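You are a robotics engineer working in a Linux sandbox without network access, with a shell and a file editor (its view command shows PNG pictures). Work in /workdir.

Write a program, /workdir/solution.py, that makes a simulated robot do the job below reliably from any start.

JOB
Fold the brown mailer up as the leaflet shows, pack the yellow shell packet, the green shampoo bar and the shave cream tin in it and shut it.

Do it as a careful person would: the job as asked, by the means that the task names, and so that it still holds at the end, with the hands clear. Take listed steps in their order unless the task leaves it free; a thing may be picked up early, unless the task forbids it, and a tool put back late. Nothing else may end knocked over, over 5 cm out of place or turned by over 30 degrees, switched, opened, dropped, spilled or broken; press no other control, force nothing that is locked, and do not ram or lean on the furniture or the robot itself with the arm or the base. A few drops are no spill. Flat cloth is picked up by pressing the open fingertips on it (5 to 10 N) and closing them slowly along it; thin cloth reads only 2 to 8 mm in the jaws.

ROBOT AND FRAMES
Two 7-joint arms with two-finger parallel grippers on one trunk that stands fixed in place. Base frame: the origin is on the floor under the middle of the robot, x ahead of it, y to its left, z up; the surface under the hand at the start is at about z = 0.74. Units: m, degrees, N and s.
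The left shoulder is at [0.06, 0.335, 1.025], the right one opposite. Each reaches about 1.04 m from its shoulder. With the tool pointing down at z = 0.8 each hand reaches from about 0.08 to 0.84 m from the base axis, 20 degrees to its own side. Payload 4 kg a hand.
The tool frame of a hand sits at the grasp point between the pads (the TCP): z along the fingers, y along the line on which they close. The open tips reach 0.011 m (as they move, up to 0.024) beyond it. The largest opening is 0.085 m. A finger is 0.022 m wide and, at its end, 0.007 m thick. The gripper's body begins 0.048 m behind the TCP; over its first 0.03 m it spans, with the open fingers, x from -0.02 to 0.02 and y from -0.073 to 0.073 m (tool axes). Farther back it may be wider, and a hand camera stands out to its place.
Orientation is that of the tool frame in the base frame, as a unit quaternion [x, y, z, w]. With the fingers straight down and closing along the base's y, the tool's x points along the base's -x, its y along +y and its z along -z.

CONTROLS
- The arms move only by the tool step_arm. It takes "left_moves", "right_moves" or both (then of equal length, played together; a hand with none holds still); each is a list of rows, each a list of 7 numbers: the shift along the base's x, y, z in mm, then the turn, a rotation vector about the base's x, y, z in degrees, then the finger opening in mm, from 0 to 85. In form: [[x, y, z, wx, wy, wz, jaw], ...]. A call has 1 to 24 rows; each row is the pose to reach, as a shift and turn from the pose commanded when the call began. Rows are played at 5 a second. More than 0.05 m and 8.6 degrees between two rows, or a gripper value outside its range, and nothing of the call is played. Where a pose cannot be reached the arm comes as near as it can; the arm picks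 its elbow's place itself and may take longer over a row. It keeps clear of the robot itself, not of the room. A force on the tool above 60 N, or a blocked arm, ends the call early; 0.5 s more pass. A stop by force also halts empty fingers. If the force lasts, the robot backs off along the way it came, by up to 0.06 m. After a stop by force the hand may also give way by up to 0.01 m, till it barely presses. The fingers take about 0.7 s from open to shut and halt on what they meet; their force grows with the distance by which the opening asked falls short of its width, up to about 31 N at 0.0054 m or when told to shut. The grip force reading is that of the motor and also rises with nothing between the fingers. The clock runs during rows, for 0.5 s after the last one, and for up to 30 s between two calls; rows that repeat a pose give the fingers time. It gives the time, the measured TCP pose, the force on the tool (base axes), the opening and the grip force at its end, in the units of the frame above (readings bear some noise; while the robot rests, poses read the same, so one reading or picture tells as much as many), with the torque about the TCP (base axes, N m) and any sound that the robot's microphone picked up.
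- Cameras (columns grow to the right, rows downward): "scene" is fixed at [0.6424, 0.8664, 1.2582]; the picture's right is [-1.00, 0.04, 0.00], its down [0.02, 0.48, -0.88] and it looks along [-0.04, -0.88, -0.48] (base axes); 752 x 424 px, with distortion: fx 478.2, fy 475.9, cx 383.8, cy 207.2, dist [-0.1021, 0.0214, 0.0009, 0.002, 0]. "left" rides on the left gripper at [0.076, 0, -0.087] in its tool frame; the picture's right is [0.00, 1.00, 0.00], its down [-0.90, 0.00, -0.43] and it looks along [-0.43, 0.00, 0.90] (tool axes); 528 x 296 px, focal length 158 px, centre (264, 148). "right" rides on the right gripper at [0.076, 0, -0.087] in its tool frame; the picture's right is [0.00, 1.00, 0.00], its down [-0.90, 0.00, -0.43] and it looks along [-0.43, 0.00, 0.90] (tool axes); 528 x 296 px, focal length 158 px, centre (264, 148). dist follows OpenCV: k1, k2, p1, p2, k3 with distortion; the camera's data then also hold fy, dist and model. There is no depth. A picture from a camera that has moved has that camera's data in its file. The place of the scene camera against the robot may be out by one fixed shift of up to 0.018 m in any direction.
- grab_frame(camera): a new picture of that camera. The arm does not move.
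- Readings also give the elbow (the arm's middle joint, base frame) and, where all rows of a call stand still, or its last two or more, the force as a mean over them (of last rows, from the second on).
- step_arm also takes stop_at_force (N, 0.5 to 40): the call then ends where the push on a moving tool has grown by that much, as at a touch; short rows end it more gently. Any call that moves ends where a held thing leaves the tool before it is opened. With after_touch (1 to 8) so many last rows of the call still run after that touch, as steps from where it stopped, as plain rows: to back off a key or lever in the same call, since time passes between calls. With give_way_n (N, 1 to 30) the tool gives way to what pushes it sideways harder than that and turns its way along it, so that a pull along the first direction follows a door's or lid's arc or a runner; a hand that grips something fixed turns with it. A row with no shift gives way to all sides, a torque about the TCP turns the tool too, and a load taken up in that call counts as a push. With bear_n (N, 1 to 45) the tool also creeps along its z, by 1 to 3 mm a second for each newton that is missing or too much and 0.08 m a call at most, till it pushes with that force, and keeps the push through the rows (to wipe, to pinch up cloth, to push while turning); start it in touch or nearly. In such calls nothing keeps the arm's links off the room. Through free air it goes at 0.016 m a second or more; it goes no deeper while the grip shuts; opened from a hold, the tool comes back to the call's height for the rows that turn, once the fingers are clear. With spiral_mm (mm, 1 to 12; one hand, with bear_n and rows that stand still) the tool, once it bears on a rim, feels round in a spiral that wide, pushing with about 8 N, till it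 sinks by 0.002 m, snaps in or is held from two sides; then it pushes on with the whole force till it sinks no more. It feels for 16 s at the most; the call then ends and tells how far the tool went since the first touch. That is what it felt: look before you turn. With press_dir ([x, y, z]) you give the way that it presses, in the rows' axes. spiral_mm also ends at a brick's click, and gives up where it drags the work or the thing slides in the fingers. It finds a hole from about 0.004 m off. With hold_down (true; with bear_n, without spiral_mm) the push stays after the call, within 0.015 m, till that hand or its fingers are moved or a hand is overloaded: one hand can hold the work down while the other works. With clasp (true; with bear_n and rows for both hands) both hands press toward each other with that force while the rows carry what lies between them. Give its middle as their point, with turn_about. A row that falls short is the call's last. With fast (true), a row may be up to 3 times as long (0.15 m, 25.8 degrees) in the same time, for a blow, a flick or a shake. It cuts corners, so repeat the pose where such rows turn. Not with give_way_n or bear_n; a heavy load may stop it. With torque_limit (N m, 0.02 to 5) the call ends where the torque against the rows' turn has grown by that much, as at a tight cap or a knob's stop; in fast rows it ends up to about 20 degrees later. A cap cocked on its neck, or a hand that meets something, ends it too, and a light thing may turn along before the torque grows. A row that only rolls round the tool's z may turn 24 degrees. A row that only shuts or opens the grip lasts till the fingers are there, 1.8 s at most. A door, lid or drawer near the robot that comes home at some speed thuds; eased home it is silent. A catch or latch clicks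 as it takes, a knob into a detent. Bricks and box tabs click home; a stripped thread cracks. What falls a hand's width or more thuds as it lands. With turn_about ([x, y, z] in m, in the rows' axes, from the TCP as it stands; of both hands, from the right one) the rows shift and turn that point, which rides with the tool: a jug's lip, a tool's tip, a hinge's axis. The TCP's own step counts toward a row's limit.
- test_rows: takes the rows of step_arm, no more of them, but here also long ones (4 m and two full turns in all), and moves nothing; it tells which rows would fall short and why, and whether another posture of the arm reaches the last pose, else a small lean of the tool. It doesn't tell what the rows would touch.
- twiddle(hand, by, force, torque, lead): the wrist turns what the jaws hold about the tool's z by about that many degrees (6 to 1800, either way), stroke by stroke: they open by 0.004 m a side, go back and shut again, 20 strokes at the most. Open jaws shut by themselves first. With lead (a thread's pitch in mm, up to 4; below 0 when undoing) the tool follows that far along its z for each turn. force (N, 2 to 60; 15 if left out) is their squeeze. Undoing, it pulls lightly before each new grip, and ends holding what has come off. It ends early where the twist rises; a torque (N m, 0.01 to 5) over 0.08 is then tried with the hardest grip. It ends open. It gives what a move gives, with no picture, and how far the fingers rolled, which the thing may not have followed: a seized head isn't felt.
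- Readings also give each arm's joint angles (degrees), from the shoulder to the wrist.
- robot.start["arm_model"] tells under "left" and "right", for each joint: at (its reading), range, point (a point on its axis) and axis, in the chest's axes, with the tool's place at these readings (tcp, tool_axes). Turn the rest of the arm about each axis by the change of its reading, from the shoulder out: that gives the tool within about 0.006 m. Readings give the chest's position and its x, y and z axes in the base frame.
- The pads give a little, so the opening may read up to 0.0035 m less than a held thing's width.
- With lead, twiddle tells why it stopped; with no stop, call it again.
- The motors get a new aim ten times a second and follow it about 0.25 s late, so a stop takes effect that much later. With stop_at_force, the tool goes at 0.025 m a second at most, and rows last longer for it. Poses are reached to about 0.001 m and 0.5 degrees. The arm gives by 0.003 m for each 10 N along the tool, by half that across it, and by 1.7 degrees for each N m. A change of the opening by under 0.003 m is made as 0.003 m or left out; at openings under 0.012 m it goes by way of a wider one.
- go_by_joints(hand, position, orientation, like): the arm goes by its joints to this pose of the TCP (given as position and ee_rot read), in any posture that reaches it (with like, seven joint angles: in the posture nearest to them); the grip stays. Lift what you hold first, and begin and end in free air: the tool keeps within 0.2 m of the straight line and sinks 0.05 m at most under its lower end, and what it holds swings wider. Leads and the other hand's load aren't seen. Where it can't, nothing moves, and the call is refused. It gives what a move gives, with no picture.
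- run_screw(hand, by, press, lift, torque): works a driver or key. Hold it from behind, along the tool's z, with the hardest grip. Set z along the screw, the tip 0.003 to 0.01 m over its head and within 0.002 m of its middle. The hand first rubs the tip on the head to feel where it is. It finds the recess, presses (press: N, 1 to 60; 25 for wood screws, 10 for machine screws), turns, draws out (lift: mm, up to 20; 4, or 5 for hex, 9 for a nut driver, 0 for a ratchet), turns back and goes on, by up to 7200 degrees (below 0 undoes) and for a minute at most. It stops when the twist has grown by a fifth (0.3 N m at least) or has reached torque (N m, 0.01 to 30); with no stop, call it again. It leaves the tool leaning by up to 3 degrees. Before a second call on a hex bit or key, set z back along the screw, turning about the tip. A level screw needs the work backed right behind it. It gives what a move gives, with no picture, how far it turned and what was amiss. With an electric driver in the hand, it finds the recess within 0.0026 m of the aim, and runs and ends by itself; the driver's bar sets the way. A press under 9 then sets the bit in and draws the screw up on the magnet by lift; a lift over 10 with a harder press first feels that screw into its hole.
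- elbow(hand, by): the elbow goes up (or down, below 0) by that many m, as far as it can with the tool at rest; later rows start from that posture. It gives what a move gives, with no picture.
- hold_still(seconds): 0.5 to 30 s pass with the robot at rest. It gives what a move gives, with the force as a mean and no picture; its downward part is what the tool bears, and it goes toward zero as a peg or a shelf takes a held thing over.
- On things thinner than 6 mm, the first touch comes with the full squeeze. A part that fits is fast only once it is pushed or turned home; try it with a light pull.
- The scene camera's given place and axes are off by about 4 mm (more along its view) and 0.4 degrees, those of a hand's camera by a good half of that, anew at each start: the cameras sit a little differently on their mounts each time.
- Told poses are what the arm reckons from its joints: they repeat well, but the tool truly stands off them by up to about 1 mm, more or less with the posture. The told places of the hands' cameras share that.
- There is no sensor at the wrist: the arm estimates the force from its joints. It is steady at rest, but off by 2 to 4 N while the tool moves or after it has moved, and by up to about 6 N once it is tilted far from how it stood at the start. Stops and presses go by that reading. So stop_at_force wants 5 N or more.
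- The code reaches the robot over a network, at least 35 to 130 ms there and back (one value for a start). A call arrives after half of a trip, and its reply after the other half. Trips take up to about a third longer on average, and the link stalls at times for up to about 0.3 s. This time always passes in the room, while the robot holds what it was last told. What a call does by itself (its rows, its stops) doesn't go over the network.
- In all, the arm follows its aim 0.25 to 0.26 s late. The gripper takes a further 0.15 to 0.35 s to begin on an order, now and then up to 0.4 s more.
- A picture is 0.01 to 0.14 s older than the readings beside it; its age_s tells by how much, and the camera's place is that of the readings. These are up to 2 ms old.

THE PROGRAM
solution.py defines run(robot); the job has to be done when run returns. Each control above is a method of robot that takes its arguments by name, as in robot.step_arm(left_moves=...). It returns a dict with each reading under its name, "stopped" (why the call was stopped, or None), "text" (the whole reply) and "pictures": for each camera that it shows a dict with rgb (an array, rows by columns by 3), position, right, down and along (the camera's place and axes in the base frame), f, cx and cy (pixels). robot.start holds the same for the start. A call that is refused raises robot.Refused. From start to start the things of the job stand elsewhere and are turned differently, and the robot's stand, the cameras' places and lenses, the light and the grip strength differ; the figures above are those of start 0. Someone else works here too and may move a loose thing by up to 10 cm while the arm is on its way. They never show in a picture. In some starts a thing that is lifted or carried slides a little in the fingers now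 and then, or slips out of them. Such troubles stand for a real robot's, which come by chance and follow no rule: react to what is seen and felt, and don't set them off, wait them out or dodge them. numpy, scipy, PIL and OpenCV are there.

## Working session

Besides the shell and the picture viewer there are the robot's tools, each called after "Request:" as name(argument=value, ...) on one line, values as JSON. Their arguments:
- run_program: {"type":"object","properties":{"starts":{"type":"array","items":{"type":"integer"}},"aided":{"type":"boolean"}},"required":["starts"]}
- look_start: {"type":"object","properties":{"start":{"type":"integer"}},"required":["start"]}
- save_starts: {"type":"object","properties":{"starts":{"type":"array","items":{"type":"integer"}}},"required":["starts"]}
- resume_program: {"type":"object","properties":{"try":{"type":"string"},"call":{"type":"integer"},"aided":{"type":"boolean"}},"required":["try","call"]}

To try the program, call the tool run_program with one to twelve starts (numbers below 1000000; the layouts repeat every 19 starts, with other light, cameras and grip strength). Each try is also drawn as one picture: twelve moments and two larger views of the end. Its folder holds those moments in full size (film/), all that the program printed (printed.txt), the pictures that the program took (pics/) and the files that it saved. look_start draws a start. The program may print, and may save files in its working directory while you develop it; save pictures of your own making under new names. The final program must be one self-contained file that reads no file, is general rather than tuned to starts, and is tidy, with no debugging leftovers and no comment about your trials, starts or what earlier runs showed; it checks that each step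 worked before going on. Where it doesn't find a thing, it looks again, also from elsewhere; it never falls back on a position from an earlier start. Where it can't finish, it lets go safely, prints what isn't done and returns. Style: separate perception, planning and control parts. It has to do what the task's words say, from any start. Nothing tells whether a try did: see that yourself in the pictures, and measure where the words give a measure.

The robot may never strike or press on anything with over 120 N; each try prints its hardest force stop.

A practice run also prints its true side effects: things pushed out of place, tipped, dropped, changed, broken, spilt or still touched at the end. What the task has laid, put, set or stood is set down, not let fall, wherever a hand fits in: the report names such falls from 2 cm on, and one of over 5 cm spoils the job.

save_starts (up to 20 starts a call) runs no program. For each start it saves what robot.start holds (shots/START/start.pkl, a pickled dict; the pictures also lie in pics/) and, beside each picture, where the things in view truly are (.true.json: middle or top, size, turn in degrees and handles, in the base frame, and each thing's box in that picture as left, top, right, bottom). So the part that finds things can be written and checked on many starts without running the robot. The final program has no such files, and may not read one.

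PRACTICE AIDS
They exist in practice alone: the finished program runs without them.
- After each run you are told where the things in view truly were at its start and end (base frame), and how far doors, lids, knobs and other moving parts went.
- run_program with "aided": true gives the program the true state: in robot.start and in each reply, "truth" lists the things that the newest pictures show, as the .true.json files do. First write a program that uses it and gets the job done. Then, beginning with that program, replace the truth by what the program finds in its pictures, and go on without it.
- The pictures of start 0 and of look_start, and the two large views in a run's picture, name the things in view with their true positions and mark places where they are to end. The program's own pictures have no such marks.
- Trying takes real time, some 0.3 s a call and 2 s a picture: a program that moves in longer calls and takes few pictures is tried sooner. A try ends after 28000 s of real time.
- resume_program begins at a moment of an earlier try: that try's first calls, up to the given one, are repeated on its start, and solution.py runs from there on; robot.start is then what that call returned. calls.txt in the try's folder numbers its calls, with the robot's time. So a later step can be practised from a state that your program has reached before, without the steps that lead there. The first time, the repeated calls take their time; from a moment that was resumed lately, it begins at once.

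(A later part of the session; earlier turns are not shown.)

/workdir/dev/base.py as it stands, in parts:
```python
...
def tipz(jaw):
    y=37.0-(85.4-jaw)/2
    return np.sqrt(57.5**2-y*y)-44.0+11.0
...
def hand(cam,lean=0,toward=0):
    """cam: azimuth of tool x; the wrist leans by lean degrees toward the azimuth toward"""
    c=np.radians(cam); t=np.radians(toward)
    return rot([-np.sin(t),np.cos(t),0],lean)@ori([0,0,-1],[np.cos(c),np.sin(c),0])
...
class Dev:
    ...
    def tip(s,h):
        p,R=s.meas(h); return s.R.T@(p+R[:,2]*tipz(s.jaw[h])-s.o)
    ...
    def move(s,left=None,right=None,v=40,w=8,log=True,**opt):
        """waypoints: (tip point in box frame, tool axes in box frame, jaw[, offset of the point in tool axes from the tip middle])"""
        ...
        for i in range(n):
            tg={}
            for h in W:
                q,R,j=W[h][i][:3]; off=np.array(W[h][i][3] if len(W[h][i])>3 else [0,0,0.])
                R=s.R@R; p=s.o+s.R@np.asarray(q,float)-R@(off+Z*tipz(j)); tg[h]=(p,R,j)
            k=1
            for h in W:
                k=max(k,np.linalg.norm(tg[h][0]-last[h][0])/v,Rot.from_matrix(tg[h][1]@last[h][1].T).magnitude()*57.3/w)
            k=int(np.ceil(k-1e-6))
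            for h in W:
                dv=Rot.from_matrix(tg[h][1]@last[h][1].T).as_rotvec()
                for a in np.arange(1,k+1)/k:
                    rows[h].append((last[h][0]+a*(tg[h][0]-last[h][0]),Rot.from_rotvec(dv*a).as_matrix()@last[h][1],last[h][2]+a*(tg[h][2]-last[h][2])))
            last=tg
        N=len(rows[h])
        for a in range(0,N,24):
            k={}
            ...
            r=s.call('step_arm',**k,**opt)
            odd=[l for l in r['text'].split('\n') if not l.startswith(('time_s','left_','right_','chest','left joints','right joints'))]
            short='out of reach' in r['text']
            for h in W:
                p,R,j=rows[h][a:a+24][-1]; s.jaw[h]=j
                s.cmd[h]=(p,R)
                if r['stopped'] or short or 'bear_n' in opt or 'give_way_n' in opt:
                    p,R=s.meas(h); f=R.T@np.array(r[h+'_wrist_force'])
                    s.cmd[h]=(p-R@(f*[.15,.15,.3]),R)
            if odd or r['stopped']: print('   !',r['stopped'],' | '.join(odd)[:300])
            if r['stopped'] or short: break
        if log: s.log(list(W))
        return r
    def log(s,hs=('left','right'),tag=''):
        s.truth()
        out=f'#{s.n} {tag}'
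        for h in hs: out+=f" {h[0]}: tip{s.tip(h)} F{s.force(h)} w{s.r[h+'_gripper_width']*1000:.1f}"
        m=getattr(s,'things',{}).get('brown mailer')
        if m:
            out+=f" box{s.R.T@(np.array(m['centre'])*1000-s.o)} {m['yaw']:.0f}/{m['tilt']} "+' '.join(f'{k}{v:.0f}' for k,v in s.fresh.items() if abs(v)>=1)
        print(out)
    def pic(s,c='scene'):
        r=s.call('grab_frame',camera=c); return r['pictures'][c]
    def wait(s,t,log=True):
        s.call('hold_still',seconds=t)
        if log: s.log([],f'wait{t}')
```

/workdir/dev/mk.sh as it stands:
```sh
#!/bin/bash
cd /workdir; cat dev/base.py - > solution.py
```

View /workdir/tmp/a.png

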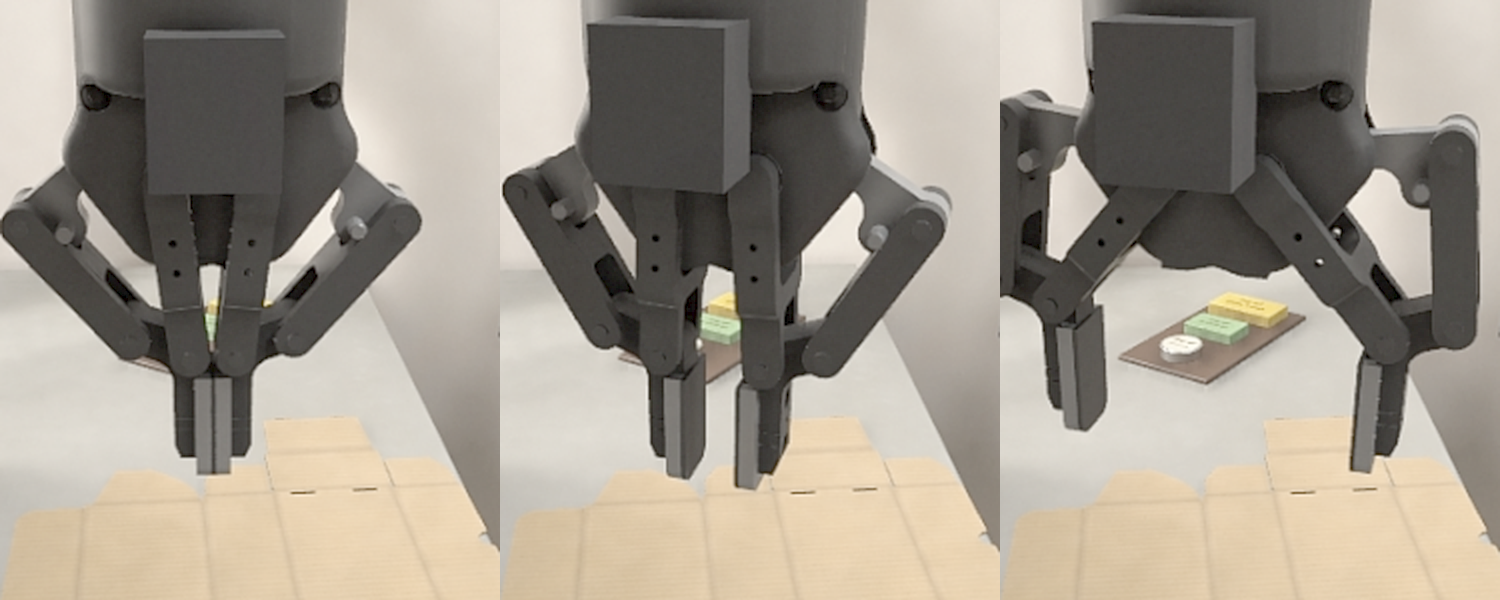

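Request:
run_program(starts=[0], aided=true)

```text
start 0: the program ran to its end; ended at 13 s after 10 calls; force stops 0; side effects: none; picture: runs/004_start0/film.png
truly, at the start (base frame, m): brown mailer middle [0.491, 0.156, 0.741], turned -88.0 degrees; yellow shell packet middle [0.552, -0.39, 0.756], turned 145.0 degrees; brown mailer inside top [0.495, 0.156, 0.743], turned -88.0 degrees; green shampoo bar middle [0.599, -0.325, 0.756], turned 145.0 degrees; shave cream tin middle [0.645, -0.26, 0.756], turned 145.0 degrees; brown goods board middle [0.599, -0.325, 0.744], turned 145.0 degrees; brown mailer back wall middle [0.585, 0.159, 0.741], turned to -0.0 degrees (shut 90.0, open 0.0); brown mailer front wall middle [0.396, 0.152, 0.741], turned to 0.0 degrees (shut 90.0, open 0.0); brown mailer left outer wall middle [0.485, 0.289, 0.741], turned to -0.0 degrees (shut 90.0, open 0.0); brown mailer left back ear middle [0.579, 0.28, 0.741], turned to 0.0 degrees (shut 90.0, open 0.0); brown mailer right outer wall middle [0.496, 0.022, 0.741], turned to -0.0 degrees (shut 90.0, open 0.0); brown mailer right back ear middle [0.588, 0.038, 0.741], turned to 0.0 degrees (shut 90.0, open 0.0); brown mailer lid middle [0.678, 0.163, 0.741], turned to -0.0 degrees (shut 90.0, open 0.0); brown mailer left front ear middle [0.393, 0.273, 0.741], turned to -0.0 degrees (shut 90.0, open 0.0); brown mailer left wall top middle [0.484, 0.328, 0.741], turned to 0.0 degrees (shut 90.0, open 0.0); brown mailer right front ear middle [0.402, 0.031, 0.741], turned to -0.0 degrees (shut 90.0, open 0.0)
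truly, at the end (base frame, m): brown mailer middle [0.491, 0.156, 0.741], turned -88.0 degrees; yellow shell packet middle [0.552, -0.39, 0.756], turned 145.0 degrees; brown mailer inside top [0.495, 0.156, 0.743], turned -88.0 degrees; green shampoo bar middle [0.599, -0.325, 0.756], turned 145.0 degrees; shave cream tin middle [0.645, -0.26, 0.756], turned 145.0 degrees; brown mailer right outer wall middle [0.496, 0.022, 0.741], turned to -0.0 degrees (shut 90.0, open 0.0); brown mailer right wall top middle [0.497, -0.017, 0.741], turned to 0.0 degrees (shut 90.0, open 0.0); brown mailer right back ear middle [0.588, 0.038, 0.741], turned to 0.0 degrees (shut 90.0, open 0.0); brown mailer right front ear middle [0.402, 0.031, 0.741], turned to -0.0 degrees (shut 90.0, open 0.0); brown mailer back wall middle [0.585, 0.159, 0.741], turned to -0.0 degrees (shut 90.0, open 0.0); brown mailer front wall middle [0.396, 0.152, 0.741], turned to 0.0 degrees (shut 90.0, open 0.0); brown mailer left inner wall middle [0.483, 0.367, 0.741], turned to 0.0 degrees (shut 90.0, open 0.0); brown mailer right inner wall middle [0.499, -0.055, 0.741], turned to 0.0 degrees (shut 90.0, open 0.0); brown mailer left wall top middle [0.484, 0.328, 0.741], turned to 0.0 degrees (shut 90.0, open 0.0); brown mailer left outer wall middle [0.485, 0.289, 0.741], turned to -0.0 degrees (shut 90.0, open 0.0); brown mailer right lid wing middle [0.682, 0.049, 0.741], turned to 0.0 degrees (shut 90.0, open 0.0)
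truly, parts that move: brown mailer back wall turns from 90 (shut) to 0 (open) degrees: -0 at the start, -0 to -0 on the way, -0 at the end; brown mailer front wall turns from 90 (shut) to 0 (open) degrees: 0 at the start, 0 to 0 on the way, 0 at the end; brown mailer left outer wall turns from 90 (shut) to 0 (open) degrees: -0 at the start, -0 to -0 on the way, -0 at the end; brown mailer left back ear turns from 90 (shut) to 0 (open) degrees: 0 at the start, 0 to 0 on the way, 0 at the end; brown mailer right outer wall turns from 90 (shut) to 0 (open) degrees: -0 at the start, -0 to -0 on the way, -0 at the end; brown mailer right back ear turns from 90 (shut) to 0 (open) degrees: 0 at the start, 0 to 0 on the way, 0 at the end; brown mailer lid turns from 90 (shut) to 0 (open) degrees: -0 at the start, -0 to -0 on the way, -0 at the end; brown mailer left front ear turns from 90 (shut) to 0 (open) degrees: -0 at the start, -0 to -0 on the way, -0 at the end
#1  l: tip[-260.2    0.2  150.4] F[-0.2 -1.7 -2.8] w0.0 r: tip[ 60.2  -0.  149.8] F[-0.6  0.8 -0.1] w0.0 box[0. 0. 1.] -88/0 
   ! None left hand out of reach, approached as far as the arm can: row 2 (row 2: joint 6, 7 at its end (1 is at the shoulder); short by 0.013 m and 5.0 degrees)
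#2  l: tip[-258.3   -0.7  120.1] F[-1.3 -1.8 -0.7] w0.0 r: tip[ 60.4   0.3 106.2] F[-1.4 -0.1  0.8] w0.0 box[0. 0. 1.] -88/0 
   ! None right hand out of reach, approached as far as the arm can: row 3 (row 3: joint 7 at its end (1 is at the shoulder); short by 0.006 m and 2.0 degrees)
#3  r: tip[59.9  0.9 29. ] F[-1.  -1.1  1.3] w0.0 box[0. 0. 1.] -88/0 
   ! None left hand out of reach, approached as far as the arm can: row 1 (row 1: joint 6, 7 at its end (1 is at the shoulder); short by 0.023 m and 7.0 degrees)
#4  l: tip[-257.5   -1.7  118.4] F[-0.5 -0.9 -0.6] w0.0 box[0. 0. 1.] -88/0 
   ! None left hand out of reach, approached as far as the arm can: row 1 (row 1: joint 6, 7 at its end (1 is at the shoulder); short by 0.002 m and 7.0 degrees)
#5  l: tip[-257.7   -1.7  118.4] F[ 0.1 -0.2 -0.2] w0.0 box[0. 0. 1.] -88/0 
   ! None left hand out of reach, approached as far as the arm can: row 1 (row 1: joint 6, 7 at its end (1 is at the shoulder); short by 0.002 m and 7.0 degrees)
#6  l: tip[-256.6   -2.8  118.2] F[ 0.4 -0.6 -0.5] w0.0 box[0. 0. 1.] -88/0 
   ! None left hand out of reach, approached as far as the arm can: row 1 (row 1: joint 6, 7 at its end (1 is at the shoulder); short by 0.001 m and 5.0 degrees)
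#7  l: tip[-255.4   -2.8  118.5] F[-0.2 -1.3 -1.1] w0.0 box[0. 0. 1.] -88/0 
   ! None left hand out of reach, approached as far as the arm can: row 1 (row 1: joint 6, 7 at its end (1 is at the shoulder); short by 0.002 m and 5.0 degrees)
#8  l: tip[-255.8   -4.1  118.4] F[ 0.3 -0.8 -1.7] w0.0 box[0. 0. 1.] -88/0 
   ! None left hand out of reach, approached as far as the arm can: row 1 (row 1: joint 6, 7 at its end (1 is at the shoulder); short by 0.002 m and 3.0 degrees)
#9  l: tip[-254.8   -3.9  118.4] F[ 0.7 -0.3 -1.4] w0.0 box[0. 0. 1.] -88/0
```

```bash
cd /workdir
dev/mk.sh <<'EOF'
def run(robot):
    d=Dev(robot)
    HR=hand(0,15,0); HL=hand(180)
    d.move(left=[([-100,0,230],hand(a),0) for a in (0,90,180)],right=[([300,0,230],hand(a),0) for a in (180,90,0)])
    d.move(left=([-260,0,20],HL,0),right=([60,0,20],HR,0))
    d.move(right=([60,0,-5],HR,0),stop_at_force=15)
    d.move(left=([-260,0,-5],HL,0),stop_at_force=6)
    z=d.tip('left')[2]
    d.move(left=([-262,0,z+1.5],HL,0))
    d.move(left=([-245,0,z+1.5],HL,0),stop_at_force=8)
    x=d.tip('left')[0]
    d.move(left=([x+1,0,z+5],HL,0),v=1)
    d.move(left=([x+1,0,z+12],HL,0),v=2)
    d.move(left=([x+2,0,z+20],HL,0),v=2)
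    d.pic()
EOF
```

```text
(no output)
```

Request:
run_program(starts=[0], aided=true)

```text
start 0: the program ran to its end; ended at 22 s after 11 calls; force stops 0; side effects: kit box is still touched; picture: runs/005_start0/film.png
truly, at the start (base frame, m): brown mailer middle [0.491, 0.156, 0.741], turned -88.0 degrees; yellow shell packet middle [0.552, -0.39, 0.756], turned 145.0 degrees; brown mailer inside top [0.495, 0.156, 0.743], turned -88.0 degrees; green shampoo bar middle [0.599, -0.325, 0.756], turned 145.0 degrees; shave cream tin middle [0.645, -0.26, 0.756], turned 145.0 degrees; brown goods board middle [0.599, -0.325, 0.744], turned 145.0 degrees; brown mailer back wall middle [0.585, 0.159, 0.741], turned to -0.0 degrees (shut 90.0, open 0.0); brown mailer front wall middle [0.396, 0.152, 0.741], turned to 0.0 degrees (shut 90.0, open 0.0); brown mailer left outer wall middle [0.485, 0.289, 0.741], turned to -0.0 degrees (shut 90.0, open 0.0); brown mailer left back ear middle [0.579, 0.28, 0.741], turned to 0.0 degrees (shut 90.0, open 0.0); brown mailer right outer wall middle [0.496, 0.022, 0.741], turned to -0.0 degrees (shut 90.0, open 0.0); brown mailer right back ear middle [0.588, 0.038, 0.741], turned to 0.0 degrees (shut 90.0, open 0.0); brown mailer lid middle [0.678, 0.163, 0.741], turned to -0.0 degrees (shut 90.0, open 0.0); brown mailer left front ear middle [0.393, 0.273, 0.741], turned to -0.0 degrees (shut 90.0, open 0.0); brown mailer left wall top middle [0.484, 0.328, 0.741], turned to 0.0 degrees (shut 90.0, open 0.0); brown mailer right front ear middle [0.402, 0.031, 0.741], turned to -0.0 degrees (shut 90.0, open 0.0)
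truly, at the end (base frame, m): brown mailer middle [0.493, 0.144, 0.742], turned -87.0 degrees; yellow shell packet middle [0.552, -0.39, 0.756], turned 145.0 degrees; brown mailer inside top [0.497, 0.145, 0.743], turned -87.0 degrees; green shampoo bar middle [0.599, -0.325, 0.756], turned 145.0 degrees; shave cream tin middle [0.645, -0.26, 0.756], turned 145.0 degrees; brown mailer left inner wall middle [0.483, 0.355, 0.742], turned to -0.0 degrees (shut 90.0, open 0.0); brown mailer right outer wall middle [0.5, 0.011, 0.742], turned to -0.0 degrees (shut 90.0, open 0.0); brown mailer left wall top middle [0.485, 0.317, 0.742], turned to -0.0 degrees (shut 90.0, open 0.0); brown mailer front wall middle [0.399, 0.14, 0.742], turned to 0.0 degrees (shut 90.0, open 0.0); brown mailer back wall middle [0.588, 0.149, 0.742], turned to -0.0 degrees (shut 90.0, open 0.0); brown mailer right front ear middle [0.406, 0.018, 0.742], turned to 0.0 degrees (shut 90.0, open 0.0); brown mailer right back ear middle [0.593, 0.028, 0.742], turned to 0.0 degrees (shut 90.0, open 0.0); brown mailer right wall top middle [0.502, -0.028, 0.742], turned to 0.0 degrees (shut 90.0, open 0.0); brown mailer left outer wall middle [0.487, 0.278, 0.742], turned to 0.0 degrees (shut 90.0, open 0.0); brown mailer right inner wall middle [0.504, -0.066, 0.742], turned to -0.0 degrees (shut 90.0, open 0.0); brown mailer left back ear middle [0.58, 0.27, 0.742], turned to 0.0 degrees (shut 90.0, open 0.0)
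truly, parts that move: brown mailer back wall turns from 90 (shut) to 0 (open) degrees: -0 at the start, -0 to -0 on the way, -0 at the end; brown mailer front wall turns from 90 (shut) to 0 (open) degrees: 0 at the start, 0 to 0 on the way, 0 at the end; brown mailer left outer wall turns from 90 (shut) to 0 (open) degrees: -0 at the start, -0 to -0 on the way, 0 at the end; brown mailer left back ear turns from 90 (shut) to 0 (open) degrees: 0 at the start, 0 to 0 on the way, 0 at the end; brown mailer right outer wall turns from 90 (shut) to 0 (open) degrees: -0 at the start, -0 to -0 on the way, -0 at the end; brown mailer right back ear turns from 90 (shut) to 0 (open) degrees: 0 at the start, 0 to 0 on the way, 0 at the end; brown mailer lid turns from 90 (shut) to 0 (open) degrees: -0 at the start, -0 to -0 on the way, -0 at the end; brown mailer left front ear turns from 90 (shut) to 0 (open) degrees: -0 at the start, -0 to -0 on the way, 0 at the end
#2  l: tip[-100.    -0.   229.9] F[-0.7 -1.4 -1.2] w0.0 r: tip[299.3  -0.1 229.9] F[-1.3  0.8  0.3] w0.0 box[0. 0. 1.] -88/0 
#3  l: tip[-258.9    0.3   21. ] F[ 1.3 -1.8 -2.2] w0.0 r: tip[60.1  0.  20.6] F[-0.6 -0.7  0.2] w0.0 box[0. 0. 1.] -88/0 
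   ! stopped in row 1 (right hand): the force on the tool changed by as much as was asked; the commanded pose now lies on the row's line, as far along as the tool got stopped in row 1 (right hand): the force on the tool changed by as much as was asked; the commanded pose now lies on the row's line, as far along as the tool got
#4  r: tip[60.7  0.6  5.8] F[-1.1 -2.4  2.7] w0.0 box[0. 1. 2.] -88/0 
   ! stopped in row 1 (left hand): the force on the tool changed by as much as was asked; the commanded pose now lies on the row's line, as far along as the tool got stopped in row 1 (left hand): the force on the tool changed by as much as was asked; the commanded pose now lies on the row's line, as far along as the tool got
#5  l: tip[-259.3    0.3   -0.3] F[-1.  -1.9 -0.8] w0.0 box[0. 1. 1.] -88/0 
#6  l: tip[-262.1   -0.7    0.2] F[-0.9 -2.1  0.1] w0.0 box[0. 1. 1.] -88/0 
#7  l: tip[-245.6   -0.4    1. ] F[ 0.3 -1.1 -1.2] w0.0 box[11.1  1.6  2. ] -87/0 
#8  l: tip[-244.8   -0.9    4.1] F[-0.4 -1.  -2.1] w0.0 box[12.1  1.6  2. ] -87/0 
#9  l: tip[-245.    -0.6   11.1] F[-0.  -1.  -1.8] w0.0 box[12.1  1.6  2. ] -87/0 
#10  l: tip[-243.9   -0.3   19. ] F[-0.5 -0.8 -2.3] w0.0 box[12.1  1.6  2. ] -87/0
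```

```bash
cd /workdir; python3 - <<'EOF'
s=open('dev/base.py').read()
s=s.replace("""            if odd or r['stopped']: print('   !',r['stopped'],' | '.join(odd)[:300])""","""            odd=[l for l in odd if 'changed by as much' not in l]
            if odd: print('   !',' | '.join(odd)[:200])""")
s=s.replace("""                    s.cmd[h]=(p-R@(f*[.15,.15,.3]),R)""","""                    s.cmd[h]=(p-R@(f*[.15,.15,.3]),R) if 'bear_n' in opt else (p,R)""")
s+='''    def pose(s,h):
        p,R=s.cmd[h]; return s.R.T@(p+R[:,2]*tipz(s.jaw[h])-s.o),s.R.T@R,s.jaw[h]
    def rel(s,h,*ds,**k):
        q,R,j=s.pose(h); return s.move(**{h:[(q+np.array(x),R,j) for x in ds]},**k)
    def press(s,h,n):
        s.rel(h,[0,0,-30],stop_at_force=6,log=False); s.rel(h,[0,0,-0.3*n])
'''
open('dev/base.py','w').write(s)
EOF
dev/mk.sh <<'EOF'
def run(robot):
    d=Dev(robot)
    HR=hand(0,15,0); HL=hand(180)
    d.press('right',20)
    d.move(left=([-260,0,-5],HL,0),stop_at_force=6)
    z=d.tip('left')[2]
    d.move(left=([-262,0,z+1.0],HL,0))
    d.move(left=([-245,0,z+1.0],HL,0),stop_at_force=5)
    d.rel('left',[1,0,0]); d.rel('left',[1,0,0])
    d.rel('left',[0,0,4],v=1)
    d.rel('left',[0.5,0,7],v=2)
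    d.rel('left',[1,0,8],v=2)
    d.log()
    d.pic()
EOF
```

```text
(no output)
```

Request:
resume_program(try="005_start0", call=3, aided=true)

```text
start 0: the program ran to its end; ended at 24 s after 11 calls; force stops 0; side effects: kit box is still touched; picture: runs/006_start0/film.png
truly, at the start (base frame, m): brown mailer middle [0.491, 0.156, 0.741], turned -88.0 degrees; yellow shell packet middle [0.552, -0.39, 0.756], turned 145.0 degrees; brown mailer inside top [0.495, 0.156, 0.743], turned -88.0 degrees; green shampoo bar middle [0.599, -0.325, 0.756], turned 145.0 degrees; shave cream tin middle [0.645, -0.26, 0.756], turned 145.0 degrees; brown goods board middle [0.599, -0.325, 0.744], turned 145.0 degrees; brown mailer back wall middle [0.585, 0.159, 0.741], turned to -0.0 degrees (shut 90.0, open 0.0); brown mailer front wall middle [0.396, 0.152, 0.741], turned to 0.0 degrees (shut 90.0, open 0.0); brown mailer left outer wall middle [0.485, 0.289, 0.741], turned to -0.0 degrees (shut 90.0, open 0.0); brown mailer left back ear middle [0.579, 0.28, 0.741], turned to 0.0 degrees (shut 90.0, open 0.0); brown mailer right outer wall middle [0.496, 0.022, 0.741], turned to -0.0 degrees (shut 90.0, open 0.0); brown mailer right back ear middle [0.588, 0.038, 0.741], turned to 0.0 degrees (shut 90.0, open 0.0); brown mailer lid middle [0.678, 0.163, 0.741], turned to -0.0 degrees (shut 90.0, open 0.0); brown mailer left front ear middle [0.393, 0.273, 0.741], turned to -0.0 degrees (shut 90.0, open 0.0); brown mailer left wall top middle [0.484, 0.328, 0.741], turned to 0.0 degrees (shut 90.0, open 0.0); brown mailer right front ear middle [0.402, 0.031, 0.741], turned to -0.0 degrees (shut 90.0, open 0.0)
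truly, at the end (base frame, m): brown mailer middle [0.493, 0.144, 0.741], turned -87.0 degrees; yellow shell packet middle [0.552, -0.39, 0.756], turned 145.0 degrees; brown mailer inside top [0.497, 0.144, 0.743], turned -87.0 degrees; green shampoo bar middle [0.599, -0.325, 0.756], turned 145.0 degrees; shave cream tin middle [0.645, -0.26, 0.756], turned 145.0 degrees; brown mailer left inner wall middle [0.483, 0.355, 0.743], turned to 0.0 degrees (shut 90.0, open 0.0); brown mailer right outer wall middle [0.499, 0.01, 0.741], turned to -0.0 degrees (shut 90.0, open 0.0); brown mailer left wall top middle [0.485, 0.317, 0.742], turned to 0.0 degrees (shut 90.0, open 0.0); brown mailer front wall middle [0.399, 0.14, 0.742], turned to 0.0 degrees (shut 90.0, open 0.0); brown mailer back wall middle [0.587, 0.149, 0.741], turned to -0.0 degrees (shut 90.0, open 0.0); brown mailer right front ear middle [0.406, 0.018, 0.742], turned to 0.0 degrees (shut 90.0, open 0.0); brown mailer right back ear middle [0.592, 0.027, 0.742], turned to 0.0 degrees (shut 90.0, open 0.0); brown mailer right wall top middle [0.501, -0.029, 0.742], turned to 0.0 degrees (shut 90.0, open 0.0); brown mailer left outer wall middle [0.486, 0.278, 0.742], turned to 0.7 degrees (shut 90.0, open 0.0); brown mailer right inner wall middle [0.503, -0.067, 0.742], turned to 0.0 degrees (shut 90.0, open 0.0); brown mailer left back ear middle [0.58, 0.27, 0.742], turned to 0.0 degrees (shut 90.0, open 0.0)
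truly, parts that move: brown mailer back wall turns from 90 (shut) to 0 (open) degrees: -0 at the start, -0 to -0 on the way, -0 at the end; brown mailer front wall turns from 90 (shut) to 0 (open) degrees: 0 at the start, 0 to 0 on the way, 0 at the end; brown mailer left outer wall turns from 90 (shut) to 0 (open) degrees: -0 at the start, -0 to 0.7 on the way, 0.7 at the end; brown mailer left back ear turns from 90 (shut) to 0 (open) degrees: 0 at the start, 0 to 0 on the way, 0 at the end; brown mailer right outer wall turns from 90 (shut) to 0 (open) degrees: -0 at the start, -0 to -0 on the way, -0 at the end; brown mailer right back ear turns from 90 (shut) to 0 (open) degrees: 0 at the start, 0 to 0 on the way, 0 at the end; brown mailer lid turns from 90 (shut) to 0 (open) degrees: -0 at the start, -0 to -0 on the way, -0 at the end; brown mailer left front ear turns from 90 (shut) to 0 (open) degrees: -0 at the start, -0 to -0 on the way, -0 at the end
#2  r: tip[60.2  0.3  5.3] F[ 0.6 -3.5 10.6] w0.0 box[0. 0. 1.] -88/0 
#3  l: tip[-259.3   -0.2   -0. ] F[-0.7 -1.5  0.1] w0.0 box[0. 0. 1.] -88/0 
#4  l: tip[-262.9    0.1    0.8] F[ 0.3 -2.  -1.7] w0.0 box[0. 0. 1.] -88/0 
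#5  l: tip[-246.6    0.1    0.1] F[-0.2 -1.7 -1. ] w0.0 box[11.1  1.6  1. ] -87/0 
#6  l: tip[-245.5   -0.4   -0. ] F[-0.5 -1.8 -1.3] w0.0 box[11.1  1.6  2. ] -87/0 
#7  l: tip[-244.8   -0.5   -0.1] F[-1.  -1.1 -1.6] w0.0 box[12.1  1.6  1. ] -87/0 
#8  l: tip[-244.4   -0.1    4. ] F[-1.1 -1.9 -1.1] w0.0 box[12.1  1.6  2. ] -87/0 
#9  l: tip[-244.4    0.1   10.7] F[-0.4 -0.2 -1.4] w0.0 box[12.1  1.6  2. ] -87/0 
#10  l: tip[-242.9    0.4   19.6] F[-1.7 -0.3 -1.7] w0.0 box[12.1  1.6  1. ] -87/0 
#10  l: tip[-242.9    0.4   19.6] F[-1.7 -0.3 -1.7] w0.0 r: tip[60.3  0.2  5.6] F[-1.6 -1.6  1.8] w0.0 box[12.1  1.6  1. ] -87/0
```

```bash
cd /workdir; python3 - <<'EOF'
s=open('dev/base.py').read()
s=s.replace("""s.rel(h,[0,0,-30],stop_at_force=6,log=False); s.rel(h,[0,0,-0.3*n])""","""s.rel(h,[0,0,-30],stop_at_force=6,log=False); s.rel(h,*[[0,0,0]]*8,bear_n=n,hold_down=True,press_dir=[0,0,-1])""")
s=s.replace("if log: s.log(list(W))","if log: s.log()")
s=s.replace("k=int(np.ceil(k-1e-6))","k=max(1,int(np.ceil(k-1e-6)))")
open('dev/base.py','w').write(s)
EOF
dev/mk.sh <<'EOF'
def run(robot):
    d=Dev(robot)
    HR=hand(0,15,0); HL=hand(180)
    d.press('right',20)
    d.move(left=([-260,0,-5],HL,0),stop_at_force=6)
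    z=d.tip('left')[2]
    d.move(left=([-262,0,z+1.0],HL,0))
    d.move(left=([-245,0,z+1.0],HL,0),stop_at_force=5)
    d.rel('left',[1,0,0]); d.rel('left',[1,0,0])
    d.rel('left',[0,0,4],v=1)
    d.rel('left',[0.5,0,7],v=2)
    d.rel('left',[1,0,8],v=2)
    d.pic()
EOF
```

```text
(no output)
```

Request:
resume_program(try="005_start0", call=3, aided=true)

```text
start 0: the program ran to its end; ended at 26 s after 11 calls; force stops 0; side effects: kit box is still touched; kit box left inner is still touched; picture: runs/007_start0/film.png
truly, at the start (base frame, m): brown mailer middle [0.491, 0.156, 0.741], turned -88.0 degrees; yellow shell packet middle [0.552, -0.39, 0.756], turned 145.0 degrees; brown mailer inside top [0.495, 0.156, 0.743], turned -88.0 degrees; green shampoo bar middle [0.599, -0.325, 0.756], turned 145.0 degrees; shave cream tin middle [0.645, -0.26, 0.756], turned 145.0 degrees; brown goods board middle [0.599, -0.325, 0.744], turned 145.0 degrees; brown mailer back wall middle [0.585, 0.159, 0.741], turned to -0.0 degrees (shut 90.0, open 0.0); brown mailer front wall middle [0.396, 0.152, 0.741], turned to 0.0 degrees (shut 90.0, open 0.0); brown mailer left outer wall middle [0.485, 0.289, 0.741], turned to -0.0 degrees (shut 90.0, open 0.0); brown mailer left back ear middle [0.579, 0.28, 0.741], turned to 0.0 degrees (shut 90.0, open 0.0); brown mailer right outer wall middle [0.496, 0.022, 0.741], turned to -0.0 degrees (shut 90.0, open 0.0); brown mailer right back ear middle [0.588, 0.038, 0.741], turned to 0.0 degrees (shut 90.0, open 0.0); brown mailer lid middle [0.678, 0.163, 0.741], turned to -0.0 degrees (shut 90.0, open 0.0); brown mailer left front ear middle [0.393, 0.273, 0.741], turned to -0.0 degrees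 (shut 90.0, open 0.0); brown mailer left wall top middle [0.484, 0.328, 0.741], turned to 0.0 degrees (shut 90.0, open 0.0); brown mailer right front ear middle [0.402, 0.031, 0.741], turned to -0.0 degrees (shut 90.0, open 0.0)
truly, at the end (base frame, m): brown mailer middle [0.492, 0.157, 0.741], turned -88.0 degrees; yellow shell packet middle [0.552, -0.39, 0.756], turned 145.0 degrees; brown mailer inside top [0.496, 0.157, 0.743], turned -88.0 degrees; green shampoo bar middle [0.599, -0.325, 0.756], turned 145.0 degrees; shave cream tin middle [0.645, -0.26, 0.756], turned 145.0 degrees; brown mailer left inner wall middle [0.484, 0.367, 0.754], turned to 3.7 degrees (shut 90.0, open 0.0); brown mailer right outer wall middle [0.497, 0.023, 0.741], turned to 0.0 degrees (shut 90.0, open 0.0); brown mailer left wall top middle [0.486, 0.329, 0.747], turned to 4.0 degrees (shut 90.0, open 0.0); brown mailer right wall top middle [0.498, -0.016, 0.741], turned to -0.0 degrees (shut 90.0, open 0.0); brown mailer right back ear middle [0.589, 0.039, 0.742], turned to 0.0 degrees (shut 90.0, open 0.0); brown mailer right front ear middle [0.403, 0.032, 0.742], turned to 0.0 degrees (shut 90.0, open 0.0); brown mailer back wall middle [0.586, 0.16, 0.742], turned to 0.0 degrees (shut 90.0, open 0.0); brown mailer front wall middle [0.398, 0.153, 0.742], turned to 0.0 degrees (shut 90.0, open 0.0); brown mailer left outer wall middle [0.487, 0.29, 0.744], turned to 3.7 degrees (shut 90.0, open 0.0); brown mailer right inner wall middle [0.5, -0.054, 0.741], turned to -0.0 degrees (shut 90.0, open 0.0); brown mailer left front ear middle [0.394, 0.274, 0.742], turned to 0.0 degrees (shut 90.0, open 0.0)
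truly, parts that move: brown mailer back wall turns from 90 (shut) to 0 (open) degrees: -0 at the start, -0 to -0 on the way, 0 at the end; brown mailer front wall turns from 90 (shut) to 0 (open) degrees: 0 at the start, 0 to 0 on the way, 0 at the end; brown mailer left outer wall turns from 90 (shut) to 0 (open) degrees: -0 at the start, -0 to 3.7 on the way, 3.7 at the end; brown mailer left back ear turns from 90 (shut) to 0 (open) degrees: 0 at the start, 0 to 0 on the way, 0 at the end; brown mailer right outer wall turns from 90 (shut) to 0 (open) degrees: -0 at the start, -0 to -0 on the way, 0 at the end; brown mailer right back ear turns from 90 (shut) to 0 (open) degrees: 0 at the start, 0 to 0 on the way, 0 at the end; brown mailer lid turns from 90 (shut) to 0 (open) degrees: -0 at the start, -0 to -0 on the way, -0 at the end; brown mailer left front ear turns from 90 (shut) to 0 (open) degrees: -0 at the start, -0 to -0 on the way, 0 at the end
#2  l: tip[-258.8    0.    21.2] F[ 1.  -1.6 -1.6] w0.0 r: tip[59.9  0.7  5.1] F[ 3.6 -5.6 20.1] w0.0 box[-1.  1.  1.] -88/0 
#3  l: tip[-259.5   -0.7   -0. ] F[-1.7 -1.5 -0.8] w0.0 r: tip[59.9  0.8  5.1] F[ 3.7 -5.8 20.2] w0.0 box[-1.  1.  1.] -88/0 
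#4  l: tip[-262.4    0.5    0.3] F[-0.1 -1.5 -0.9] w0.0 r: tip[59.9  0.8  5.1] F[ 3.6 -5.8 20.3] w0.0 box[-1.  1.  1.] -88/0 
#5  l: tip[-256.7   -0.2    0.4] F[-1.5 -0.9 -1.6] w0.0 r: tip[59.9  0.9  5.4] F[ 3.5 -5.4 20. ] w0.0 box[0. 1. 1.] -88/0 
#6  l: tip[-256.8    0.2   -0.1] F[-2.8 -1.2 -1.7] w0.0 r: tip[59.9  0.9  5.4] F[ 3.7 -5.4 20.1] w0.0 box[-1.  1.  1.] -88/0 
#7  l: tip[-256.7    0.3    0.1] F[-3.7 -0.7 -2. ] w0.0 r: tip[59.9  0.9  5.4] F[ 3.5 -5.6 20.1] w0.0 box[-1.  1.  1.] -88/0 
#8  l: tip[-256.8    0.6    3.7] F[-4.3 -1.5 -1.2] w0.0 r: tip[59.9  1.   5.4] F[ 3.6 -5.5 20.2] w0.0 box[-1.  1.  1.] -88/0 LO1
#9  l: tip[-256.2    0.2   11.6] F[-4.1 -0.7 -1.5] w0.0 r: tip[59.9  1.   5.4] F[ 3.4 -5.5 20.1] w0.0 box[-1.  1.  1.] -88/0 LI1 LT2 LO3
#10  l: tip[-255.5    0.2   19.2] F[-5.7 -1.4 -1.1] w0.0 r: tip[59.8  1.   5.4] F[ 3.5 -5.5 20.3] w0.0 box[-1.  1.  1.] -88/0 LI4 LT4 LO4
```

```bash
cd /workdir; cat runs/007_start0/calls.txt | tr '\n' ';'
dev/mk.sh <<'EOF'
def run(robot):
    d=Dev(robot)
    HR=hand(0,25,30); HL=hand(180,25,180)
    d.move(right=([70,35,20],HR,0),left=([-260,0,100],HL,0))
    d.press('right',20)
    d.move(left=[([-60,-150,100],HL,0),([-60,-150,6],HL,0)])
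    def at(a,r=70):
        # finger side y is 7 from the middle at the tip
        a=np.radians(a); return [-60,-59-r*np.cos(a)-7,1.5+r*np.sin(a)+3]
    d.move(left=[(at(0,76),HL,0),(at(0,69),HL,0)],v=2)
    d.move(left=[(at(a,69),HL,0) for a in range(0,31,3)])
    d.move(left=[(at(30,90),HL,0)]); d.wait(2); d.wait(5)
    d.pic()
EOF
```

```text
1 5.4 s step_arm;2 8.3 s step_arm;3 11.2 s step_arm;4 12.8 s step_arm;5 15.0 s step_arm;6 16.8 s step_arm;7 18.3 s step_arm;8 19.7 s step_arm;9 20.4 s step_arm;10 21.2 s step_arm;11 22.6 s step_arm;12 23.9 s step_arm;13 25.5 s step_arm;14 25.6 s grab_frame;
```

Request:
resume_program(try="005_start0", call=3, aided=true)

```text
start 0: the program ran to its end; ended at 35 s after 10 calls; force stops 0; side effects: kit box is still touched; picture: runs/008_start0/film.png
truly, at the start (base frame, m): brown mailer middle [0.491, 0.156, 0.741], turned -88.0 degrees; yellow shell packet middle [0.552, -0.39, 0.756], turned 145.0 degrees; brown mailer inside top [0.495, 0.156, 0.743], turned -88.0 degrees; green shampoo bar middle [0.599, -0.325, 0.756], turned 145.0 degrees; shave cream tin middle [0.645, -0.26, 0.756], turned 145.0 degrees; brown goods board middle [0.599, -0.325, 0.744], turned 145.0 degrees; brown mailer back wall middle [0.585, 0.159, 0.741], turned to -0.0 degrees (shut 90.0, open 0.0); brown mailer front wall middle [0.396, 0.152, 0.741], turned to 0.0 degrees (shut 90.0, open 0.0); brown mailer left outer wall middle [0.485, 0.289, 0.741], turned to -0.0 degrees (shut 90.0, open 0.0); brown mailer left back ear middle [0.579, 0.28, 0.741], turned to 0.0 degrees (shut 90.0, open 0.0); brown mailer right outer wall middle [0.496, 0.022, 0.741], turned to -0.0 degrees (shut 90.0, open 0.0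); brown mailer right back ear middle [0.588, 0.038, 0.741], turned to 0.0 degrees (shut 90.0, open 0.0); brown mailer lid middle [0.678, 0.163, 0.741], turned to -0.0 degrees (shut 90.0, open 0.0); brown mailer left front ear middle [0.393, 0.273, 0.741], turned to -0.0 degrees (shut 90.0, open 0.0); brown mailer left wall top middle [0.484, 0.328, 0.741], turned to 0.0 degrees (shut 90.0, open 0.0); brown mailer right front ear middle [0.402, 0.031, 0.741], turned to -0.0 degrees (shut 90.0, open 0.0)
truly, at the end (base frame, m): brown mailer middle [0.492, 0.156, 0.741], turned -88.0 degrees; yellow shell packet middle [0.552, -0.39, 0.756], turned 145.0 degrees; brown mailer inside top [0.496, 0.156, 0.743], turned -88.0 degrees; green shampoo bar middle [0.599, -0.325, 0.756], turned 145.0 degrees; shave cream tin middle [0.645, -0.26, 0.756], turned 145.0 degrees; brown mailer right back ear middle [0.589, 0.038, 0.742], turned to 0.0 degrees (shut 90.0, open 0.0); brown mailer right outer wall middle [0.496, 0.022, 0.741], turned to 0.0 degrees (shut 90.0, open 0.0); brown mailer back wall middle [0.586, 0.159, 0.741], turned to 0.0 degrees (shut 90.0, open 0.0); brown mailer left front ear middle [0.395, 0.275, 0.742], turned to 0.0 degrees (shut 90.0, open 0.0); brown mailer right wall top middle [0.497, -0.016, 0.742], turned to -0.0 degrees (shut 90.0, open 0.0); brown mailer front wall middle [0.398, 0.153, 0.742], turned to 1.1 degrees (shut 90.0, open 0.0); brown mailer right inner wall middle [0.499, -0.055, 0.742], turned to -0.0 degrees (shut 90.0, open 0.0); brown mailer right front ear middle [0.403, 0.032, 0.742], turned to 0.0 degrees (shut 90.0, open 0.0); brown mailer right lid wing middle [0.683, 0.049, 0.742], turned to 0.0 degrees (shut 90.0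, open 0.0); brown mailer lid middle [0.679, 0.162, 0.742], turned to -0.0 degrees (shut 90.0, open 0.0); brown mailer left outer wall middle [0.487, 0.29, 0.742], turned to -0.0 degrees (shut 90.0, open 0.0)
truly, parts that move: brown mailer back wall turns from 90 (shut) to 0 (open) degrees: -0 at the start, -0 to -0 on the way, 0 at the end; brown mailer front wall turns from 90 (shut) to 0 (open) degrees: 0 at the start, 0 to 1.1 on the way, 1.1 at the end; brown mailer left outer wall turns from 90 (shut) to 0 (open) degrees: -0 at the start, -0 to -0 on the way, -0 at the end; brown mailer left back ear turns from 90 (shut) to 0 (open) degrees: 0 at the start, 0 to 0 on the way, 0 at the end; brown mailer right outer wall turns from 90 (shut) to 0 (open) degrees: -0 at the start, -0 to -0 on the way, 0 at the end; brown mailer right back ear turns from 90 (shut) to 0 (open) degrees: 0 at the start, 0 to 0 on the way, 0 at the end; brown mailer lid turns from 90 (shut) to 0 (open) degrees: -0 at the start, -0 to -0 on the way, -0 at the end; brown mailer left front ear turns from 90 (shut) to 0 (open) degrees: -0 at the start, -0 to -0 on the way, 0 at the end
#1  l: tip[-261.3   -0.5   99.3] F[ 0.9 -0.5 -0.4] w0.0 r: tip[70.6 34.7 19.5] F[-0.9 -0.6  1.2] w0.0 box[0. 0. 1.] -88/0 
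#3  l: tip[-261.1   -0.8   99.5] F[ 1.1 -0.5 -0.8] w0.0 r: tip[69.6 35.2  6.8] F[ 2.1 -5.2 20.6] w0.0 box[0. 0. 1.] -88/0 
#4  l: tip[ -61.5 -150.     5.5] F[-0.6 -0.8 -0.8] w0.0 r: tip[69.6 35.3  6.8] F[ 2.2 -5.1 20.5] w0.0 box[0. 0. 1.] -88/0 
#5  l: tip[ -61.3 -135.7    4. ] F[-1.4 -3.1  0.1] w0.0 r: tip[69.5 35.5  6.8] F[ 2.  -5.  20.5] w0.0 box[0. 0. 1.] -88/0 
#6  l: tip[ -61.  -125.1   38.1] F[ 0.  -2.1 -1.5] w0.0 r: tip[69.4 35.7  6.8] F[ 1.8 -4.  20.3] w0.0 box[0. 1. 1.] -88/0 F1
#7  l: tip[ -61.4 -143.8   48.6] F[-0.5 -1.8 -1.8] w0.0 r: tip[69.4 35.7  6.8] F[ 2.  -3.9 20.4] w0.0 box[0. 1. 1.] -88/0 F1
#8 wait2 box[0. 1. 1.] -88/0 F1
#9 wait5 box[0. 1. 1.] -88/0 F1
```

```bash
cd /workdir; dev/mk.sh <<'EOF'
def run(robot):
    d=Dev(robot)
    HL=hand(180); x0=-75
    def at(a,r=70,dz=0):
        a=np.radians(a); return [x0,-59-r*np.cos(a)-7-1.5*np.sin(a),1.5+r*np.sin(a)-1.5*np.cos(a)+dz]
    d.move(left=[([x0,-150,20],HL,0)])
    d.move(left=[([x0,-145,0.5],HL,0)])
    d.move(left=[(at(0,68,.5),HL,0)],v=2)
    d.move(left=[(at(a,68,.5),HL,0) for a in range(0,16,3)])
    d.move(left=[(at(a,68,.5),HL,0) for a in range(15,31,3)])
    d.move(left=[(at(a,68,.5),HL,0) for a in range(30,46,3)])
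    d.move(left=[(at(45,100),HL,0)]); d.wait(2); d.wait(10)
    d.pic()
EOF
```

```text
(no output)
```

Request:
resume_program(try="008_start0", call=7, aided=true)

```text
start 0: the program ran to its end; ended at 44 s after 10 calls; force stops 0; side effects: kit box is still touched; picture: runs/009_start0/film.png
truly, at the start (base frame, m): brown mailer middle [0.491, 0.156, 0.741], turned -88.0 degrees; yellow shell packet middle [0.552, -0.39, 0.756], turned 145.0 degrees; brown mailer inside top [0.495, 0.156, 0.743], turned -88.0 degrees; green shampoo bar middle [0.599, -0.325, 0.756], turned 145.0 degrees; shave cream tin middle [0.645, -0.26, 0.756], turned 145.0 degrees; brown goods board middle [0.599, -0.325, 0.744], turned 145.0 degrees; brown mailer back wall middle [0.585, 0.159, 0.741], turned to -0.0 degrees (shut 90.0, open 0.0); brown mailer front wall middle [0.396, 0.152, 0.741], turned to 0.0 degrees (shut 90.0, open 0.0); brown mailer left outer wall middle [0.485, 0.289, 0.741], turned to -0.0 degrees (shut 90.0, open 0.0); brown mailer left back ear middle [0.579, 0.28, 0.741], turned to 0.0 degrees (shut 90.0, open 0.0); brown mailer right outer wall middle [0.496, 0.022, 0.741], turned to -0.0 degrees (shut 90.0, open 0.0); brown mailer right back ear middle [0.588, 0.038, 0.741], turned to 0.0 degrees (shut 90.0, open 0.0); brown mailer lid middle [0.678, 0.163, 0.741], turned to -0.0 degrees (shut 90.0, open 0.0); brown mailer left front ear middle [0.393, 0.273, 0.741], turned to -0.0 degrees (shut 90.0, open 0.0); brown mailer left wall top middle [0.484, 0.328, 0.741], turned to 0.0 degrees (shut 90.0, open 0.0); brown mailer right front ear middle [0.402, 0.031, 0.741], turned to -0.0 degrees (shut 90.0, open 0.0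)
truly, at the end (base frame, m): brown mailer middle [0.492, 0.156, 0.741], turned -88.0 degrees; yellow shell packet middle [0.552, -0.39, 0.756], turned 145.0 degrees; brown mailer inside top [0.496, 0.157, 0.743], turned -88.0 degrees; green shampoo bar middle [0.599, -0.325, 0.756], turned 145.0 degrees; shave cream tin middle [0.645, -0.26, 0.756], turned 145.0 degrees; brown mailer right back ear middle [0.589, 0.038, 0.742], turned to 0.0 degrees (shut 90.0, open 0.0); brown mailer right outer wall middle [0.496, 0.023, 0.741], turned to 0.0 degrees (shut 90.0, open 0.0); brown mailer back wall middle [0.587, 0.16, 0.741], turned to 0.0 degrees (shut 90.0, open 0.0); brown mailer right wall top middle [0.498, -0.016, 0.742], turned to -0.0 degrees (shut 90.0, open 0.0); brown mailer left front ear middle [0.395, 0.275, 0.742], turned to 0.0 degrees (shut 90.0, open 0.0); brown mailer front wall middle [0.398, 0.153, 0.742], turned to -0.0 degrees (shut 90.0, open 0.0); brown mailer right inner wall middle [0.499, -0.055, 0.742], turned to -0.0 degrees (shut 90.0, open 0.0); brown mailer right front ear middle [0.403, 0.032, 0.742], turned to 0.0 degrees (shut 90.0, open 0.0); brown mailer right lid wing middle [0.683, 0.049, 0.742], turned to 0.0 degrees (shut 90.0, open 0.0); brown mailer lid middle [0.679, 0.163, 0.742], turned to -0.0 degrees (shut 90.0, open 0.0); brown mailer left outer wall middle [0.488, 0.29, 0.742], turned to -0.0 degrees (shut 90.0, open 0.0)
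truly, parts that move: brown mailer back wall turns from 90 (shut) to 0 (open) degrees: -0 at the start, -0 to -0 on the way, 0 at the end; brown mailer front wall turns from 90 (shut) to 0 (open) degrees: 0 at the start, 0 to 0 on the way, -0 at the end; brown mailer left outer wall turns from 90 (shut) to 0 (open) degrees: -0 at the start, -0 to -0 on the way, -0 at the end; brown mailer left back ear turns from 90 (shut) to 0 (open) degrees: 0 at the start, 0 to 0 on the way, 0 at the end; brown mailer right outer wall turns from 90 (shut) to 0 (open) degrees: -0 at the start, -0 to -0 on the way, 0 at the end; brown mailer right back ear turns from 90 (shut) to 0 (open) degrees: 0 at the start, 0 to 0 on the way, 0 at the end; brown mailer lid turns from 90 (shut) to 0 (open) degrees: -0 at the start, -0 to -0 on the way, -0 at the end; brown mailer left front ear turns from 90 (shut) to 0 (open) degrees: -0 at the start, -0 to -0 on the way, 0 at the end
#1  l: tip[ -74.2 -149.4   19.8] F[ 0.1 -0.2 -1.8] w0.0 r: tip[69.3 35.6  6.8] F[ 2.1 -5.2 20.8] w0.0 box[0. 0. 1.] -88/0 
#2  l: tip[ -74.5 -144.6    0.2] F[-0.9 -1.5 -1.4] w0.0 r: tip[69.3 35.6  6.8] F[ 2.2 -5.2 20.5] w0.0 box[0. 0. 1.] -88/0 
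#3  l: tip[ -75.3 -134.     1.2] F[-1.2 -2.6  1.9] w0.0 r: tip[69.2 36.   6.8] F[ 1.8 -3.9 20.1] w0.0 box[0. 1. 1.] -88/0 
#4  l: tip[ -74.5 -131.7   17.8] F[ 0.  -1.5 -2.7] w0.0 r: tip[69.1 36.   6.8] F[ 1.9 -4.  19.9] w0.0 box[0. 1. 1.] -88/0 
#5  l: tip[ -74.3 -125.2   34.4] F[-1.2 -1.8 -2.4] w0.0 r: tip[69.1 36.   6.8] F[ 1.8 -4.  20.2] w0.0 box[0. 1. 1.] -88/0 
#6  l: tip[ -74.5 -114.3   49.1] F[-0.2 -0.8 -1.1] w0.0 r: tip[69.1 36.   6.8] F[ 1.8 -3.8 20. ] w0.0 box[0. 1. 1.] -88/0 
#7  l: tip[ -74.6 -137.7   70.5] F[ 0.1 -1.  -2.3] w0.0 r: tip[69.1 36.   6.8] F[ 1.7 -3.9 19.9] w0.0 box[0. 1. 1.] -88/0 
#8 wait2 box[0. 1. 1.] -88/0 
#9 wait10 box[0. 1. 1.] -88/0
```

```bash
cd /workdir; dev/mk.sh <<'EOF'
def run(robot):
    t0=time.time()
    d=Dev(robot)
    HL=hand(180); x0=-75
    d.move(left=[([x0,-150,20],HL,0),([x0,-145,0.5],HL,0)]); d.pic('left')
    for y in (-139,-137,-135,-133,-131):
        d.move(left=[([x0,y,0.5],HL,0)],v=2)
    d.pic('left')
    d.move(left=[([x0,-145,0.5],HL,0),([x0,-145,-3],HL,0)])
    for y in (-139,-137,-135,-133):
        d.move(left=[([x0,y,-3],HL,0)],v=2)
    d.pic('left')
    print(time.time()-t0,d.r['time_s'])
    def at(a,r=70,dz=0):
        a=np.radians(a); return [x0,-59-r*np.cos(a)-7-1.5*np.sin(a),1.5+r*np.sin(a)-1.5*np.cos(a)+dz]
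    d.move(left=[(at(a,67,-3),HL,0) for a in range(0,16,3)])
    d.move(left=[(at(a,67,-3),HL,0) for a in range(15,31,3)]); d.pic('left')
    d.move(left=[(at(a,67,-3),HL,0) for a in range(30,46,3)])
    d.move(left=[(at(45,100),HL,0)]); d.wait(2); d.wait(10)
    print(time.time()-t0,d.r['time_s'])
EOF
```

```text
(no output)
```

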